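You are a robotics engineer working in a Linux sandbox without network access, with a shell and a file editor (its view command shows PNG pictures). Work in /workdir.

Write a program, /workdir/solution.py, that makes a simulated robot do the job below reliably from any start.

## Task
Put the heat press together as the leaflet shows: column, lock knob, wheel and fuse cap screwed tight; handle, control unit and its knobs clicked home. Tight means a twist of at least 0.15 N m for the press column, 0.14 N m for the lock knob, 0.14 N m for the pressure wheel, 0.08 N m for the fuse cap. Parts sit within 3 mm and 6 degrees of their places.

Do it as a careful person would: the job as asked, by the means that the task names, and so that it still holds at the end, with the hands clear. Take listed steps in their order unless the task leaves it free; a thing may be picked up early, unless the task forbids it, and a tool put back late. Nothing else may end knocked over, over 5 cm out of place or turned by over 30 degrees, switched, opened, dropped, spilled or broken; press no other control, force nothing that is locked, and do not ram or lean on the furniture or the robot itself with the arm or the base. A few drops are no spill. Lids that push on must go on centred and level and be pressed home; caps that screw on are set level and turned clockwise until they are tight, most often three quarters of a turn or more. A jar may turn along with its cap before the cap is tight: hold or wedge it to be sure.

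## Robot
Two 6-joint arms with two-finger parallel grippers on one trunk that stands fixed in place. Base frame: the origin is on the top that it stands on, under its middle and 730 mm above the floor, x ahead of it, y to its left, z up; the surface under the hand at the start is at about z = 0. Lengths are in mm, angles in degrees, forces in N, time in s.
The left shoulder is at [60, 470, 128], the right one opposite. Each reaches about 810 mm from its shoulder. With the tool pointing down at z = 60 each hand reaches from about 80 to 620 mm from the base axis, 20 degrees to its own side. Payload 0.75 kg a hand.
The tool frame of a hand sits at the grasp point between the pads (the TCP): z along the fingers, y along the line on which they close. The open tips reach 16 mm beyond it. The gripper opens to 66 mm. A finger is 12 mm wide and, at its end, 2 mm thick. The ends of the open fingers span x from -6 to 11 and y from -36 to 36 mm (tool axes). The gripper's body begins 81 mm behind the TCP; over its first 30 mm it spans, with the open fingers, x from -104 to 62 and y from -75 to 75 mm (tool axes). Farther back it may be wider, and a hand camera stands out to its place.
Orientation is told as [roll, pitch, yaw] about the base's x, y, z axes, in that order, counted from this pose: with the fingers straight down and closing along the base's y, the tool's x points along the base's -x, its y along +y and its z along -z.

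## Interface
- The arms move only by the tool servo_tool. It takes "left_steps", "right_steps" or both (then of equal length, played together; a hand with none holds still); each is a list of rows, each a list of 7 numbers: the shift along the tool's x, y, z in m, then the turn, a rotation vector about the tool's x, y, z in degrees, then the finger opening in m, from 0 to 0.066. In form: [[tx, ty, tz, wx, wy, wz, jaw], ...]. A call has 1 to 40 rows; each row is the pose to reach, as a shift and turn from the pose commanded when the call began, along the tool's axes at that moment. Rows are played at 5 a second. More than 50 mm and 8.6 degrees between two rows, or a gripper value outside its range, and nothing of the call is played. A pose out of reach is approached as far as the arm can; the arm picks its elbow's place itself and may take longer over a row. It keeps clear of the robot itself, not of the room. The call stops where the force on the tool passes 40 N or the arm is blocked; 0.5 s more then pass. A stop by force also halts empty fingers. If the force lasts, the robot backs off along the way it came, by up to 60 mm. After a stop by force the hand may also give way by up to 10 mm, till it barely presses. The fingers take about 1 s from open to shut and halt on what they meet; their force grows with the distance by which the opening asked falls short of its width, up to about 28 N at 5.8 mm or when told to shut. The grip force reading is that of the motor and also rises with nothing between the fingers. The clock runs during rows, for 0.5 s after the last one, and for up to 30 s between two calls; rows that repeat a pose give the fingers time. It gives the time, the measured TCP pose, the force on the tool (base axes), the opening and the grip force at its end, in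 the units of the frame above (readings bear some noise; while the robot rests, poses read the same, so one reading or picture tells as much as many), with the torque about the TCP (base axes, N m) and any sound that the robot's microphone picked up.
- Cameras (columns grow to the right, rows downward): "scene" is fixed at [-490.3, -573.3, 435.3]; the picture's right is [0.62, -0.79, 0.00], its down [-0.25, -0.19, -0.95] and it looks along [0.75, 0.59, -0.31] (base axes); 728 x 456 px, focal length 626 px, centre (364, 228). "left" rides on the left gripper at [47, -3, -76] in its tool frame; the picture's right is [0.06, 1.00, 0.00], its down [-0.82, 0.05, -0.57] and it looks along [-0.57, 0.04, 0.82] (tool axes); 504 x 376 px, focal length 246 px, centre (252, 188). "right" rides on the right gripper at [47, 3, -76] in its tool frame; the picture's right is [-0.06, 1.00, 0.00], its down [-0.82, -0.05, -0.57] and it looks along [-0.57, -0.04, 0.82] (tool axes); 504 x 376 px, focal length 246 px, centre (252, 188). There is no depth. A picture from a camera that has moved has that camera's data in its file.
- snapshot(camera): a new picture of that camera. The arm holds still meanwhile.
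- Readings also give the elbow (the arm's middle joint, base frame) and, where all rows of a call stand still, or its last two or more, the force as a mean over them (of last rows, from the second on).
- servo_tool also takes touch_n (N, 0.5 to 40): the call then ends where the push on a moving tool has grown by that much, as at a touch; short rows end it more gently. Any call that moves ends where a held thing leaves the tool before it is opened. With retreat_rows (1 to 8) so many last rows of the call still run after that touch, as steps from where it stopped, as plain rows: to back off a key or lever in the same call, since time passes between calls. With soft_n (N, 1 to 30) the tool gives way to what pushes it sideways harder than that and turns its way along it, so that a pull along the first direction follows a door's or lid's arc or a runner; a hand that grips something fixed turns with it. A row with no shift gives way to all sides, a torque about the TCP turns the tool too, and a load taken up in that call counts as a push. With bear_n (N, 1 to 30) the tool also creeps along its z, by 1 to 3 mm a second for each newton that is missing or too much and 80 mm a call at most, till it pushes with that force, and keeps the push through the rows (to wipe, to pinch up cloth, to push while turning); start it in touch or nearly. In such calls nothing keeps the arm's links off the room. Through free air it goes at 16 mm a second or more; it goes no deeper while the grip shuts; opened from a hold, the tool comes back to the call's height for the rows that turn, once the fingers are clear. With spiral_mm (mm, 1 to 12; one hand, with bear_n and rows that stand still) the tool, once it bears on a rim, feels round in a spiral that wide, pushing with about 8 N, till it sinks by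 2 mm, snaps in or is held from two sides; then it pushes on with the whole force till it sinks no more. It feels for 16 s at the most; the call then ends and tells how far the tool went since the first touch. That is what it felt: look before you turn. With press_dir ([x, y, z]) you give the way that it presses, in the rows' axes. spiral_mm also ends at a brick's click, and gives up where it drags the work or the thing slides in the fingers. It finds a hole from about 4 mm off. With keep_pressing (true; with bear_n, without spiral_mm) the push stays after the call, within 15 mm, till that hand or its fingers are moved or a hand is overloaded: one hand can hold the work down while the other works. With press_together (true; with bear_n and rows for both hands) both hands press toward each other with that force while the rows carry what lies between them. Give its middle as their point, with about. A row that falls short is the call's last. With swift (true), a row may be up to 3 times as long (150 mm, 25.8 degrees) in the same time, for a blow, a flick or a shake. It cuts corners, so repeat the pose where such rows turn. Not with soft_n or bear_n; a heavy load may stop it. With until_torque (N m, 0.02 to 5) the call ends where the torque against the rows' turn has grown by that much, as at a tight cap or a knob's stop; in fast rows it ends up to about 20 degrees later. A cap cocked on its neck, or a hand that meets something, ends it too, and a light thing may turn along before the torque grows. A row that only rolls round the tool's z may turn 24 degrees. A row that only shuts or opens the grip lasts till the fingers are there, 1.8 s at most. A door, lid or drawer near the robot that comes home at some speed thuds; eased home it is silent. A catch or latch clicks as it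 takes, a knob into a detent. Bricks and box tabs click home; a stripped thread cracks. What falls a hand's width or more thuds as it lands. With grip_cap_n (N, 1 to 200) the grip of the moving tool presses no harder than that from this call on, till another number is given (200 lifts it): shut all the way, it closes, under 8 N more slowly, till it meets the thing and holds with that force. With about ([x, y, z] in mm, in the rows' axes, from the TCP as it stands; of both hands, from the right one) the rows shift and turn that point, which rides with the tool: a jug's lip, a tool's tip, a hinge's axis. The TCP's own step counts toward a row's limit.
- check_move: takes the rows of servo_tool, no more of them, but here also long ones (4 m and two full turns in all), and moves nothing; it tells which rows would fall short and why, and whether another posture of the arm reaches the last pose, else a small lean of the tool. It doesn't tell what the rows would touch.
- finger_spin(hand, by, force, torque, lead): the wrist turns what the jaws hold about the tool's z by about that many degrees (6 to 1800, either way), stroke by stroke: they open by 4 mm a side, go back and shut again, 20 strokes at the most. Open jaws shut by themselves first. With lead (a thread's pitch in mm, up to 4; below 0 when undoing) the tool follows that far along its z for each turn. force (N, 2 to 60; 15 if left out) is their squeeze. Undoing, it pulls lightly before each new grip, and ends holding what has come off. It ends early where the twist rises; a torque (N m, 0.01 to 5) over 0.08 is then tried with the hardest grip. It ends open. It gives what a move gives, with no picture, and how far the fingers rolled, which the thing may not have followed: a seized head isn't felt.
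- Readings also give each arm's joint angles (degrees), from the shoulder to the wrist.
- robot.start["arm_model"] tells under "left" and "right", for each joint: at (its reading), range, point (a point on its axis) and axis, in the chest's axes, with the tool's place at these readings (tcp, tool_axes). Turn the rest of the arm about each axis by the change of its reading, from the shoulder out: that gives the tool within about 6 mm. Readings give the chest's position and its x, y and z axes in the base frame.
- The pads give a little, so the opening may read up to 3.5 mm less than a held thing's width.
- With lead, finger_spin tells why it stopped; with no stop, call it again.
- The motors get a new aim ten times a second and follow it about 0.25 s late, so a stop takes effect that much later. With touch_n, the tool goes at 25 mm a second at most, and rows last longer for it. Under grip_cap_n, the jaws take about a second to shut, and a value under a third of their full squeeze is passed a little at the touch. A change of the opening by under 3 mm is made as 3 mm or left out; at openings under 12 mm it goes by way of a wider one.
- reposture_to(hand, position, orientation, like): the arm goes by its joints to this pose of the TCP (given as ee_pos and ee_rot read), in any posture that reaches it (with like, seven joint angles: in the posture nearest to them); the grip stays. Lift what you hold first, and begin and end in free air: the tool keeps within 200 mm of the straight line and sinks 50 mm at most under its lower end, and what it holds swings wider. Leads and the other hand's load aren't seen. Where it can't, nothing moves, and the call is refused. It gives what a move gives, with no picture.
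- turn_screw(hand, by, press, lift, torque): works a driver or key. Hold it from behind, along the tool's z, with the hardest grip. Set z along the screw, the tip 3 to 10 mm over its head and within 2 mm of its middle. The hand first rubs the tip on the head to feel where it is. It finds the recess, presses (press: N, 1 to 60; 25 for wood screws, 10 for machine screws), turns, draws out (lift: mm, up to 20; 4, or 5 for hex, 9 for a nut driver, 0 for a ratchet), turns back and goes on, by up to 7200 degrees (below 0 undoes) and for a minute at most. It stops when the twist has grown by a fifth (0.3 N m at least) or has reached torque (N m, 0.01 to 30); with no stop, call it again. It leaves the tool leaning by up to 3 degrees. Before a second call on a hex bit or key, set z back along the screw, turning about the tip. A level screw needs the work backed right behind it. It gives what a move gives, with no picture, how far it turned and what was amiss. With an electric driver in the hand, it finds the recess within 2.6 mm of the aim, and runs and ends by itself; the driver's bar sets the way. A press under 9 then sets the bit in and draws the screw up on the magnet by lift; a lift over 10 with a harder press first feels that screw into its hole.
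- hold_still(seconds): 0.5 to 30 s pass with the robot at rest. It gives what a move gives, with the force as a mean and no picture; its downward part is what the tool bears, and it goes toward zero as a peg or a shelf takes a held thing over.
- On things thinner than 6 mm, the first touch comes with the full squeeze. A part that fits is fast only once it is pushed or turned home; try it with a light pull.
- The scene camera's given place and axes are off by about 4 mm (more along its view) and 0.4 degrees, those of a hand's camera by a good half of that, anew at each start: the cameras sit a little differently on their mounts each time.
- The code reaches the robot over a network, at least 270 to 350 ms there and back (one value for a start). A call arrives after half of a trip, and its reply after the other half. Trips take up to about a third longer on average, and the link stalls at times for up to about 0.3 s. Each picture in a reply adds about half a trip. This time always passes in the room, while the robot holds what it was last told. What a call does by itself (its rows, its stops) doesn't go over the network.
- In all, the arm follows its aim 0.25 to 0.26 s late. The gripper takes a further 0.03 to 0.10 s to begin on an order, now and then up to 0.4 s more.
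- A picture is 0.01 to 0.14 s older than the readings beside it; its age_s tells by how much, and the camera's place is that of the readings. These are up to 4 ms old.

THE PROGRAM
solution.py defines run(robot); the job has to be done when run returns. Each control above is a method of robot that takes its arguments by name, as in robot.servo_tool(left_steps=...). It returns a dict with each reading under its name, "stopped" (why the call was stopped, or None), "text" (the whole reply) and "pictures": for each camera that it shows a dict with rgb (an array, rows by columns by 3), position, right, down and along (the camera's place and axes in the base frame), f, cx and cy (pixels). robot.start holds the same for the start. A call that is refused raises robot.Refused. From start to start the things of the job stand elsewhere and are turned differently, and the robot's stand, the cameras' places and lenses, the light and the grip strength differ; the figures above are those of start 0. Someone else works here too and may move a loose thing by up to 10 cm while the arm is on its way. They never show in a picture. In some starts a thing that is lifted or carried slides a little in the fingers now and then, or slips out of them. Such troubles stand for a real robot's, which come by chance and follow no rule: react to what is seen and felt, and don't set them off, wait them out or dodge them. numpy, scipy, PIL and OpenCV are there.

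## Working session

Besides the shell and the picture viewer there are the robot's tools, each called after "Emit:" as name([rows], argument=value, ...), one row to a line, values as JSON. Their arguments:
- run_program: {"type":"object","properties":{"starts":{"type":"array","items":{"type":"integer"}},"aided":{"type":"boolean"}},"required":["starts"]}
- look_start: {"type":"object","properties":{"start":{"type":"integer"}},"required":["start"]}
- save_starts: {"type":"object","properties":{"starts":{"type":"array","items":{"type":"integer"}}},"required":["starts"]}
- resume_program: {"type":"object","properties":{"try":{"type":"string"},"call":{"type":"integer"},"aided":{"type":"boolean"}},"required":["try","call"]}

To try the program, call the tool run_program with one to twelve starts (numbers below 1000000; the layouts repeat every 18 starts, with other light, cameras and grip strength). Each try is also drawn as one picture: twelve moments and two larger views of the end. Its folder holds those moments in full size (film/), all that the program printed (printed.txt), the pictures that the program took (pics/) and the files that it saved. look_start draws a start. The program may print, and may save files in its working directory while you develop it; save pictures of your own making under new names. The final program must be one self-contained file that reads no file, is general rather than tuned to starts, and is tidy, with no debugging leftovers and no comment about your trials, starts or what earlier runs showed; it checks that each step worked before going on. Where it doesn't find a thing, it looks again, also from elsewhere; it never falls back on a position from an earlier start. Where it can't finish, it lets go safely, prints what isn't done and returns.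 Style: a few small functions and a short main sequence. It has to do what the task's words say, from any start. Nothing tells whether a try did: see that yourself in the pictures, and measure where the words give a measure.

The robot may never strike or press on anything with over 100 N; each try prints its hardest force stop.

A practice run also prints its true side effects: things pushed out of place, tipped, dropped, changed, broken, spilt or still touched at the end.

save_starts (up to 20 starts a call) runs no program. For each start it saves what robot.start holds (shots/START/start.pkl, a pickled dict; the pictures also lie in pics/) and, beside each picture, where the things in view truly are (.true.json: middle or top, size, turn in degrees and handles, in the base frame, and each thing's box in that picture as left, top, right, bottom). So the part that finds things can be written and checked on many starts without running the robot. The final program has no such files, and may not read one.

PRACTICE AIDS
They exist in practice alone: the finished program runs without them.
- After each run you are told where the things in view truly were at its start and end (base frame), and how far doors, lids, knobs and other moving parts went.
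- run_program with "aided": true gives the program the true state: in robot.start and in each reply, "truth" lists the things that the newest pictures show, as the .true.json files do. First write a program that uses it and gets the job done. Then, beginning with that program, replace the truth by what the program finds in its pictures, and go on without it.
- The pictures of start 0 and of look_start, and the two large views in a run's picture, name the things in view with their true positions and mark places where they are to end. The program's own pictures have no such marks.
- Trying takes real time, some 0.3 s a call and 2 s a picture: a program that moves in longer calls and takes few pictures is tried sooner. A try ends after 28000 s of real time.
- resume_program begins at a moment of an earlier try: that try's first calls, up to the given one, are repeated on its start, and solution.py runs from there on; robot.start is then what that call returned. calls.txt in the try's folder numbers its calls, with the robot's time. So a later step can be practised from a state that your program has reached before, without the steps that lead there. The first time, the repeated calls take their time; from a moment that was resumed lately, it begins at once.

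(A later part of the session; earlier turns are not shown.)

View /workdir/view/m.png

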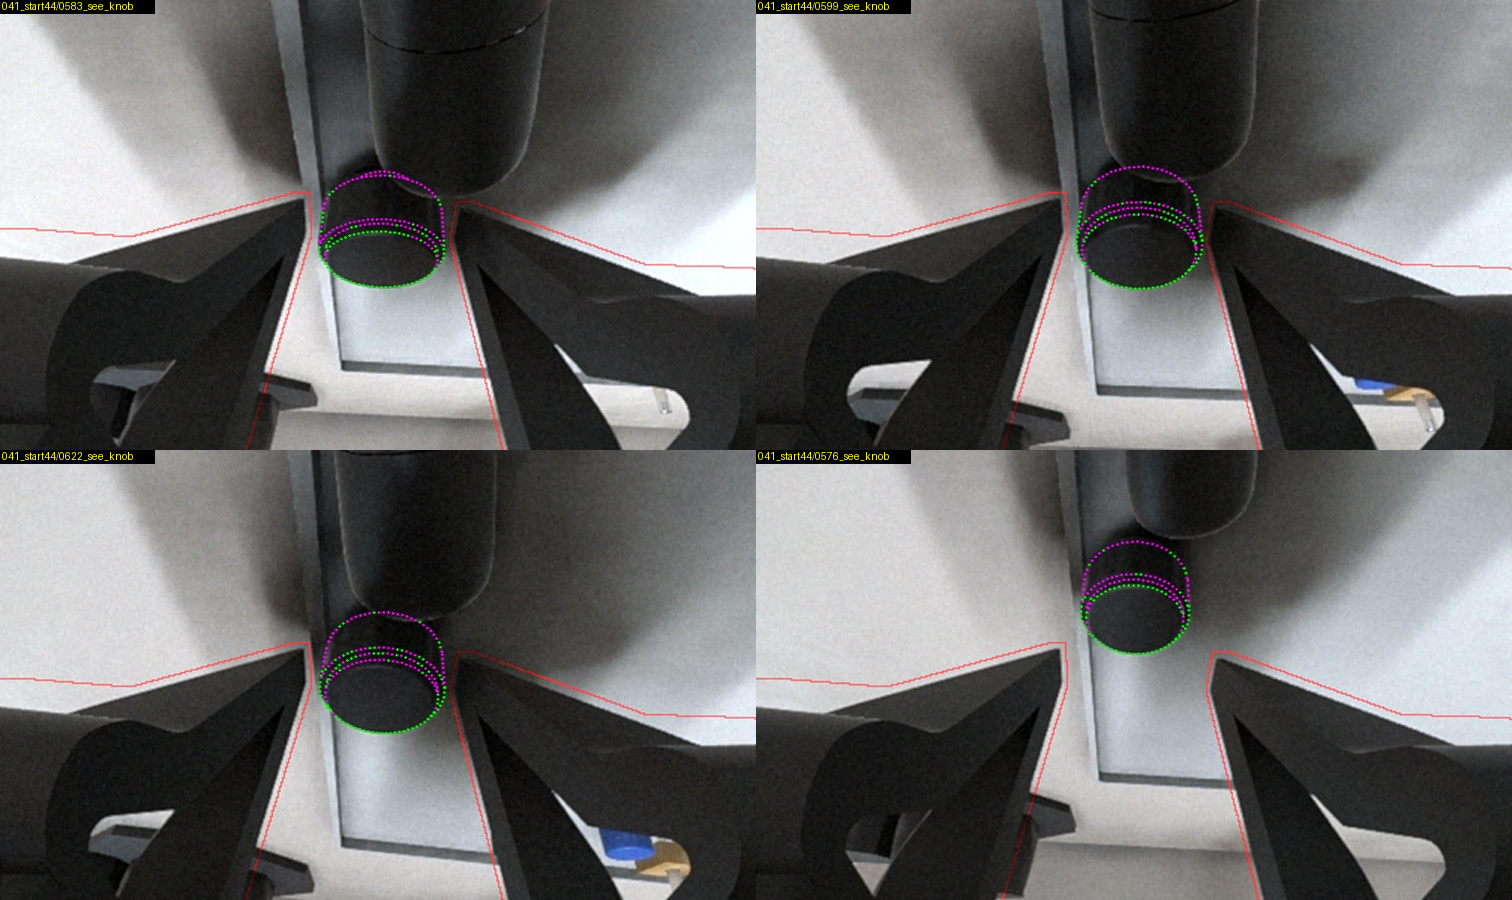

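```bash
cd /workdir && ls && wc -l src/*
```

```text
__pycache__
dev
pics
runs
shots
solution.py
src
src_bak_ctx10
src_bak_ctx11
src_bak_ctx6
src_bak_ctx7
src_bak_ctx8
src_bak_ctx9
src_old_ctx3
start0
view
  126 src/a_geom.py
   63 src/b_shape.py
  125 src/c_parts.py
  219 src/d_fit.py
  251 src/e_hand.py
  115 src/f_scene.py
  303 src/g_plan.py
  246 src/h_work.py
  217 src/i_find.py
   96 src/j_main.py
 1761 total
```

```bash
cd /workdir && cat src/a_* src/b_* src/c_*
```

```text
"""Puts the heat press together in the order of its leaflet.

Lengths are in mm and angles in degrees; a pose is a 4 x 4 matrix. Every part is found in the
hand cameras' pictures by fitting its outline, and the same fits correct the arms' readings.
"""
from contextlib import suppress
from dataclasses import dataclass, field
from functools import cache, partial
from itertools import groupby, islice, product

import cv2
import numpy as np
from scipy.spatial.transform import Rotation

# ---------------------------------------------------------------- poses

RAD = np.pi / 180
UP = np.array([0., 0., 1.])
norm = np.linalg.norm


def rotation(vector):
    return cv2.Rodrigues(np.asarray(vector, float) * RAD)[0]


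def rotation_vector(matrix):
    return Rotation.from_matrix(matrix[:3, :3]).as_rotvec(degrees=True)


def pose(place=(0, 0, 0), axes=np.eye(3)):
    result = np.eye(4)
    result[:3, :3], result[:3, 3] = axes, place
    return result


def shift(x=0., y=0., z=0.):
    return pose((x, y, z))


def turn(x=0., y=0., z=0.):
    return pose(axes=rotation((x, y, z)))


def inverse(frame):
    return pose(-frame[:3, :3].T @ frame[:3, 3], frame[:3, :3].T)


def apply(frame, points):
    return np.asarray(points) @ frame[:3, :3].T + frame[:3, 3]


def from_twist(twist):
    return pose(twist[:3], rotation(twist[3:]))


def to_twist(frame):
    return np.r_[frame[:3, 3], rotation_vector(frame)]


def unit(vectors):
    return vectors / (norm(vectors, axis=-1, keepdims=True) + 1e-12)


def heading(vector):
    return np.arctan2(vector[1], vector[0]) / RAD


def angle_between(a, b):
    return np.arccos(np.clip(unit(a) @ unit(b), -1, 1)) / RAD


def spread(sigmas, frame=np.eye(4)):
    """Covariance of a twist of the frame, from deviations along and about the outer axes."""
    axes = np.kron(np.eye(2), frame[:3, :3])
    return axes.T @ np.diag(np.square(sigmas, dtype=float)) @ axes


# ---------------------------------------------------------------- kinematics

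UPPER_ARM, UPPER_ARM_BEND, FOREARM, WRIST_TO_TCP = 305.85, 11.23, 300., 199.8
# The joints are kept off their stops, the straight elbow and the straight wrist.
JOINT_RANGE = np.array([[-170, -100, 20, -120, 8, -173], [170, 68, 176, 120, 125, 173]])
SIGN = {"left": -1, "right": 1}
SHOULDER = {side: np.array([60., -470. * sign, 128.]) for side, sign in SIGN.items()}
TOOL_DOWN = turn(y=180)


def joint_frames(side, q):
    """The frames behind the six joints, and the tool's."""
    sign = SIGN[side]
    waist = pose(SHOULDER[side]) @ turn(z=sign * q[0])
    upper = waist @ turn(y=q[1] + UPPER_ARM_BEND)
    fore = upper @ shift(z=UPPER_ARM) @ turn(y=q[2] - UPPER_ARM_BEND)
    roll = fore @ shift(z=FOREARM) @ turn(z=sign * q[3])
    pitch = roll @ turn(y=q[4])
    spin = pitch @ turn(z=sign * q[5])
    return np.array([waist, upper, fore, roll, pitch, spin, spin @ shift(z=WRIST_TO_TCP)])


def joint_angles(side, tool):
    """The elbow-up posture for a tool pose; the elbow comes out straight if it is too far."""
    wrist = tool[:3, 3] - WRIST_TO_TCP * tool[:3, 2] - SHOULDER[side]
    span = norm(wrist)
    lean = np.arctan2(np.hypot(*wrist[:2]), wrist[2]) / RAD
    lift, drop = (np.arccos(np.clip((a * a + span * span - b * b) / (2 * a * span), -1, 1)) / RAD
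                  for a, b in ((UPPER_ARM, FOREARM), (FOREARM, UPPER_ARM)))
    m = (rotation(UP * heading(wrist)) @ rotation((0, lean + drop, 0))).T @ tool[:3, :3]
    sign = SIGN[side]
    return np.array([sign * heading(wrist), lean - lift - UPPER_ARM_BEND,
                     lift + drop + UPPER_ARM_BEND, sign * heading(m[:, 2]),
                     np.arccos(min(m[2, 2], 1)) / RAD, sign * heading((-m[2, 0], m[2, 1]))])


def within_range(q, margin=0):
    return bool(np.all(q > JOINT_RANGE[0] + margin) and np.all(q < JOINT_RANGE[1] - margin))


def comfortable(q):
    return within_range(q, np.array([7, 5, 15, 7, 7, 7]))


def read_pose(reply, side):
    axes = Rotation.from_euler("xyz", reply[side + "_ee_rot"], degrees=True).as_matrix()
    return pose(reply[side + "_ee_pos"], axes) @ TOOL_DOWN


# ---------------------------------------------------------------- shapes

COLOURS = {"pale": (190, 190, 190), "teal": (50, 135, 142), "black": (50, 50, 53),
           "hole": (20, 35, 38), "red": (190, 68, 60), "blue": (55, 92, 180),
           "orange": (225, 135, 55), "gold": (160, 130, 45), "wood": (185, 148, 100),
           "yellow": (225, 185, 70), "metal": (170, 170, 175), "white": (215, 212, 205),
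           "mirror": (np.nan,) * 3}
CIRCLE = 1.005 * np.array([(np.cos(a), np.sin(a)) for a in np.arange(24) * np.pi / 12]) / 2
SQUARE = np.array([(1, 1), (-1, 1), (-1, -1), (1, -1)]) / 2


@dataclass(eq=False)
class Solid:
    """A convex solid between a lower and an upper outline."""
    colour: str
    lower: np.ndarray
    upper: np.ndarray

    def __post_init__(self):
        lower, upper, count = self.lower, self.upper, len(self.lower)
        next_lower, next_upper = np.roll(lower, -1, 0), np.roll(upper, -1, 0)
        sides = unit(np.cross(next_lower - lower, upper - lower))
        self.normals = np.vstack([sides, UP, -UP])
        self.offsets = np.r_[(sides * lower).sum(1), upper[0, 2], -lower[0, 2]]
        self.corners = np.vstack([lower, upper])
        self.centre = self.corners.mean(0)
        self.radius = norm(self.corners - self.centre, axis=1).max()
        up, sharp = np.tile(UP, (count, 1)), np.ones(count)
        # An edge is its two ends, the normals of its two faces and whether it is a crease.
        self.edges = np.c_[upper, next_upper, sides, up, sharp]
        if upper[0, 2] - lower[0, 2] > .5:
            self.edges = np.vstack([
                self.edges, np.c_[lower, next_lower, sides, -up, sharp],
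                np.c_[lower, upper, sides, np.roll(sides, 1, 0), sharp * (count == 4)]])


def prism(colour, outline, z0, z1, at=(0, 0), top=None):
    rings = (outline, z0), (outline if top is None else top, z1)
    return Solid(colour, *(np.c_[np.add(ring, at), np.full(len(ring), z)] for ring, z in rings))


def box(colour, length, width, z0, z1, at=(0, 0)):
    return prism(colour, SQUARE * (length, width), z0, z1, at)


def drum(colour, diameter, z0, z1, at=(0, 0), top=None):
    return prism(colour, CIRCLE * diameter, z0, z1, at, CIRCLE * (top or diameter))


def rim(colour, length, width, wall, z0, z1, at=(0, 0)):
    x, y = at
    return [solid for k in (-.5, .5) for solid in (
        box(colour, wall, width, z0, z1, (x + k * (length - wall), y)),
        box(colour, length, wall, z0, z1, (x, y + k * (width - wall))))]


def finger(side, opening):
    def outline(x0, x1, y0, y1):
        return (np.array([(x1, y1), (x0, y1), (x0, y0), (x1, y0)]) * (1, side))[::side]
    return prism("black", outline(-14.4, 17.4, 3.87, 19.2), -25, 14.25, (0, side * opening / 2),
                 top=outline(-.3, 9.7, -.06, 1.46))


# ---------------------------------------------------------------- the kit

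@dataclass(eq=False)
class Part:
    """A part stands on z = 0 of its own frame and is gripped across its y."""
    name: str
    shape: list
    carrier: "Part" = None      # the part that gives it its place
    seat: np.ndarray = None     # that place, in the carrier's frame
    entry: float = 0.           # how far above the seat it meets the carrier
    rest: float = 0.            # how far above the seat it is first let go
    width: float = 0.           # between the fingers
    hold: float = 0.            # height of the grip
    weight: float = 0.          # N
    squeeze: float = 200.       # N that the grip may have
    turns: int = 24             # in how many ways round its z it looks the same
    reversible: bool = False    # whether it is the same end for end
    pitch: float = 0.           # of its thread
    twist: float = 0.           # N m that make it tight
    pressed: bool = False
    stand: tuple = ()           # the wooden block that it comes in

    def __post_init__(self):
        self.corners = np.vstack([solid.corners for solid in self.shape])
        self.size = np.ptp(self.corners, axis=0)
        self.long = self.size[0] > 60
        self.top = UP * self.corners[:, 2].max()
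        edges = np.vstack([solid.edges for solid in self.shape])
        points = np.linspace(edges[:, :3], edges[:, 3:6], 30).reshape(-1, 3)
        self.cloud = points[np.unique(points // 6, axis=0, return_index=True)[1]]
        self.bearers = [self.carrier, *self.carrier.bearers] if self.carrier else []
        self.spins = [turn(z=360 * k / self.turns) for k in range(self.turns)]
        self.spins += [pose(self.top) @ turn(y=180) @ spin for spin in self.spins if self.reversible]

    def span(self, grasp):
        """How wide it is between the fingers, at this pose in the tool's frame."""
        return self.size[2] if abs(grasp[1, 2]) > .5 else self.width

    def opening(self, grasp):
        return min(self.span(grasp) + 10, 66)


def bore(diameter, z=0.):
    return drum("hole", diameter, z - .05, z)


def dial(colour, x):
    return [drum(colour, 30.9, 46.6, 46.65, (x, 0)), drum("white", 25.1, 46.6, 46.7, (x, 0)),
            drum("metal", 5.9, 46.6, 56.5, (x, 0))]


ARM_OUTLINE = np.array([(75, 14.2), (66, 20), (-66, 20), (-75, 14.2)])
ARROW = np.array([(46.7, 0), (32.4, 8.2), (32.4, -8.2)])
BOSS, POST, SOCKET = (-40, 65), (-40, -45), (78.6, -10)
ARM_HOLE = np.array([55., 0, 0])        # for the column
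COLUMN_SHOULDER = 27.       # how far above its seat the press arm meets the column's full width

BASE = Part("base", [
    box("teal", 239.1, 209.2, 6.5, 12.4), drum("teal", 41.8, 12.4, 44.4, BOSS),
    drum("hole", 14.7, 44.4, 44.45, BOSS), box("teal", 69.2, 39.3, 12.4, 42.5, POST),
    box("metal", 49, 22.4, 42.5, 48.2, POST), *rim("black", 63.2, 117.5, 3, 12.4, 20, SOCKET)],
    turns=1)
COLUMN = Part("press column", [
    drum("mirror", 14, 0, 12), drum("mirror", 23.7, 12, 115), drum("mirror", 23.7, 115, 116.5, top=21),
    drum("black", 21, 116.5, 116.55), drum("mirror", 7.8, 116.5, 131.2)],
    BASE, shift(*BOSS, 33.4), entry=11, rest=8, width=24, hold=100, weight=1.6, pitch=2, twist=.15,
    stand=(box("wood", 40.3, 40.3, -2, 11.8),))
TUBE = Part("spacer tube", [drum("black", 34.9, .5, 78.5)],
            COLUMN, shift(z=11.6), entry=119, width=35, hold=62, weight=.9, reversible=True)
PLATEN = Part("lower platen", [
    box("mirror", 119.2, 55.5, .5, 15.85), box("metal", 119.2, 55.5, 15.85, 15.9),
    *rim("metal", 119.2, 55.5, 2.6, 15.9, 18.5),
    *(box("black", .05, 50.3, 15.9, 18.45, (x, 0)) for x in (-56.97, 56.97))],
    BASE, shift(*POST, 40.3), entry=8.5, width=56, hold=12, weight=1.3, turns=2)
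PAD = Part("silicone pad", [box("red", 112.9, 48.9, .7, 10.8)],
           BASE, shift(*POST, 56), entry=3.5, width=49, hold=12, weight=.5, squeeze=8, turns=2)
HEAD = Part("heater head", [
    box("black", 114, 53.9, .7, 4), box("black", 111.7, 50.2, 4, 29), box("mirror", 12, 12, 29, 82),
    drum("mirror", 7, 82, 96.7), prism("yellow", ARROW, 29, 29.05), prism("yellow", -ARROW, 29, 29.05)],
    BASE, shift(*POST, 68), entry=8, width=12, hold=66, weight=1.6, turns=2)
SPRING = Part("coil spring", [drum("gold", 23.9, .7, 23)],
              HEAD, shift(z=30), entry=67, width=24, hold=14, reversible=True)
ARM = Part("press arm", [
    prism("teal", np.vstack([ARM_OUTLINE, -ARM_OUTLINE]), .5, 26), drum("hole", 10.1, 26, 26.05),
    drum("hole", 24.3, 26, 26.05, (55, 0)), box("hole", 12.4, 12.4, 26, 26.05, (-55, 0))],
    BASE, shift(-40, 10, 124) @ turn(z=90), entry=41, width=40, hold=14, weight=1.4, turns=1)
WHEEL = Part("pressure wheel", [drum("orange", 18, 0, 7), drum("orange", 45.2, 7, 20.8), bore(7.5)],
             ARM, shift(-55, 0, 26), entry=15, rest=5, width=46, hold=15, pitch=1.25, twist=.14)
LOCK = Part("lock knob", [
    drum("black", 18, 0, 7.5), drum("black", 31.5, 7.5, 19.8), drum("black", 28.2, 19.8, 21.9)],
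    ARM, shift(55, 0, 26.5), entry=15, rest=7.5, width=32, hold=15, pitch=1.25, twist=.14)
ROD = Part("handle rod", [drum("mirror", 9.8, 0, 84.5)],
           ARM, shift(z=8), entry=18, rest=1, width=10, hold=66, pressed=True, reversible=True,
           stand=(box("wood", 30.2, 30.2, 0, 20.4),))
GRIP = Part("handle grip", [
    drum("black", 23.9, 0, 20), drum("black", 23.9, 20, 39, top=26.7), drum("black", 26.7, 39, 43.5, top=26.1),
    drum("black", 26.1, 43.5, 45.7, top=20.5), bore(9.5)],
    ROD, shift(z=65), entry=20, rest=1, width=24, hold=17, pressed=True)
UNIT = Part("control unit", [
    box("white", 110.4, 56.3, .5, 46.6), *dial("red", -36), *dial("blue", 2),
    drum("gold", 13.4, 46.6, 52, (38.1, 0)), drum("hole", 7.8, 52, 52.05, (38.1, 0))],
    BASE, shift(*SOCKET, 13) @ turn(z=90), entry=7.5, rest=1, width=56, hold=32, weight=1.4,
    turns=1, pressed=True)
FUSE = Part("fuse", [drum("mirror", 6, 0, 32)],
            UNIT, shift(38.1, 0, 22), entry=30, rest=24.5, width=6, hold=28, pressed=True,
            reversible=True, stand=(box("wood", 24.2, 24.2, 0, 12.4),))
TIME_KNOB = Part("time knob", [drum("blue", 21.5, .6, 15.4), bore(6.4, .6)],
                 UNIT, shift(2, 0, 47), entry=10, rest=1, width=22, hold=11, pressed=True)
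HEAT_KNOB = Part("heat knob", [drum("red", 21.5, .6, 15.4), bore(6.4, .6)],
                 UNIT, shift(-36, 0, 47), entry=10, rest=1, width=22, hold=11, pressed=True)
CAP = Part("fuse cap", [drum("black", 20.4, .6, 13.4)],
           UNIT, shift(38.1, 0, 47), entry=6.5, rest=2, width=21, hold=10.5, pitch=1.25, twist=.08)
LEAFLET_ORDER = [COLUMN, TUBE, PLATEN, PAD, HEAD, SPRING, ARM, WHEEL, LOCK, ROD, GRIP, UNIT, FUSE,
                 TIME_KNOB, HEAT_KNOB, CAP]
TRAYS = [Part("tray", [box("pale", 320, 260, 0, 5), *rim("white", 320, 260, 4, 5, 22)], turns=2)
         for _ in range(2)]
PARTS = [BASE, *LEAFLET_ORDER, *TRAYS]

# What the hands keep away from: the wall and the robot's own feet, and the leaflet behind the base.
ROOM = [box("pale", 1200, 100, 0, 900, (300, -675)), drum("black", 110, 0, 700)] + [
    drum("black", diameter, 0, height, at[:2])
    for at in SHOULDER.values() for diameter, height in ((220, 30), (130, 150))]
LEAFLET = [box("pale", 24, 500, 0, 34 * (k + 1), (531 + 24 * k, 0)) for k in range(8)]
```

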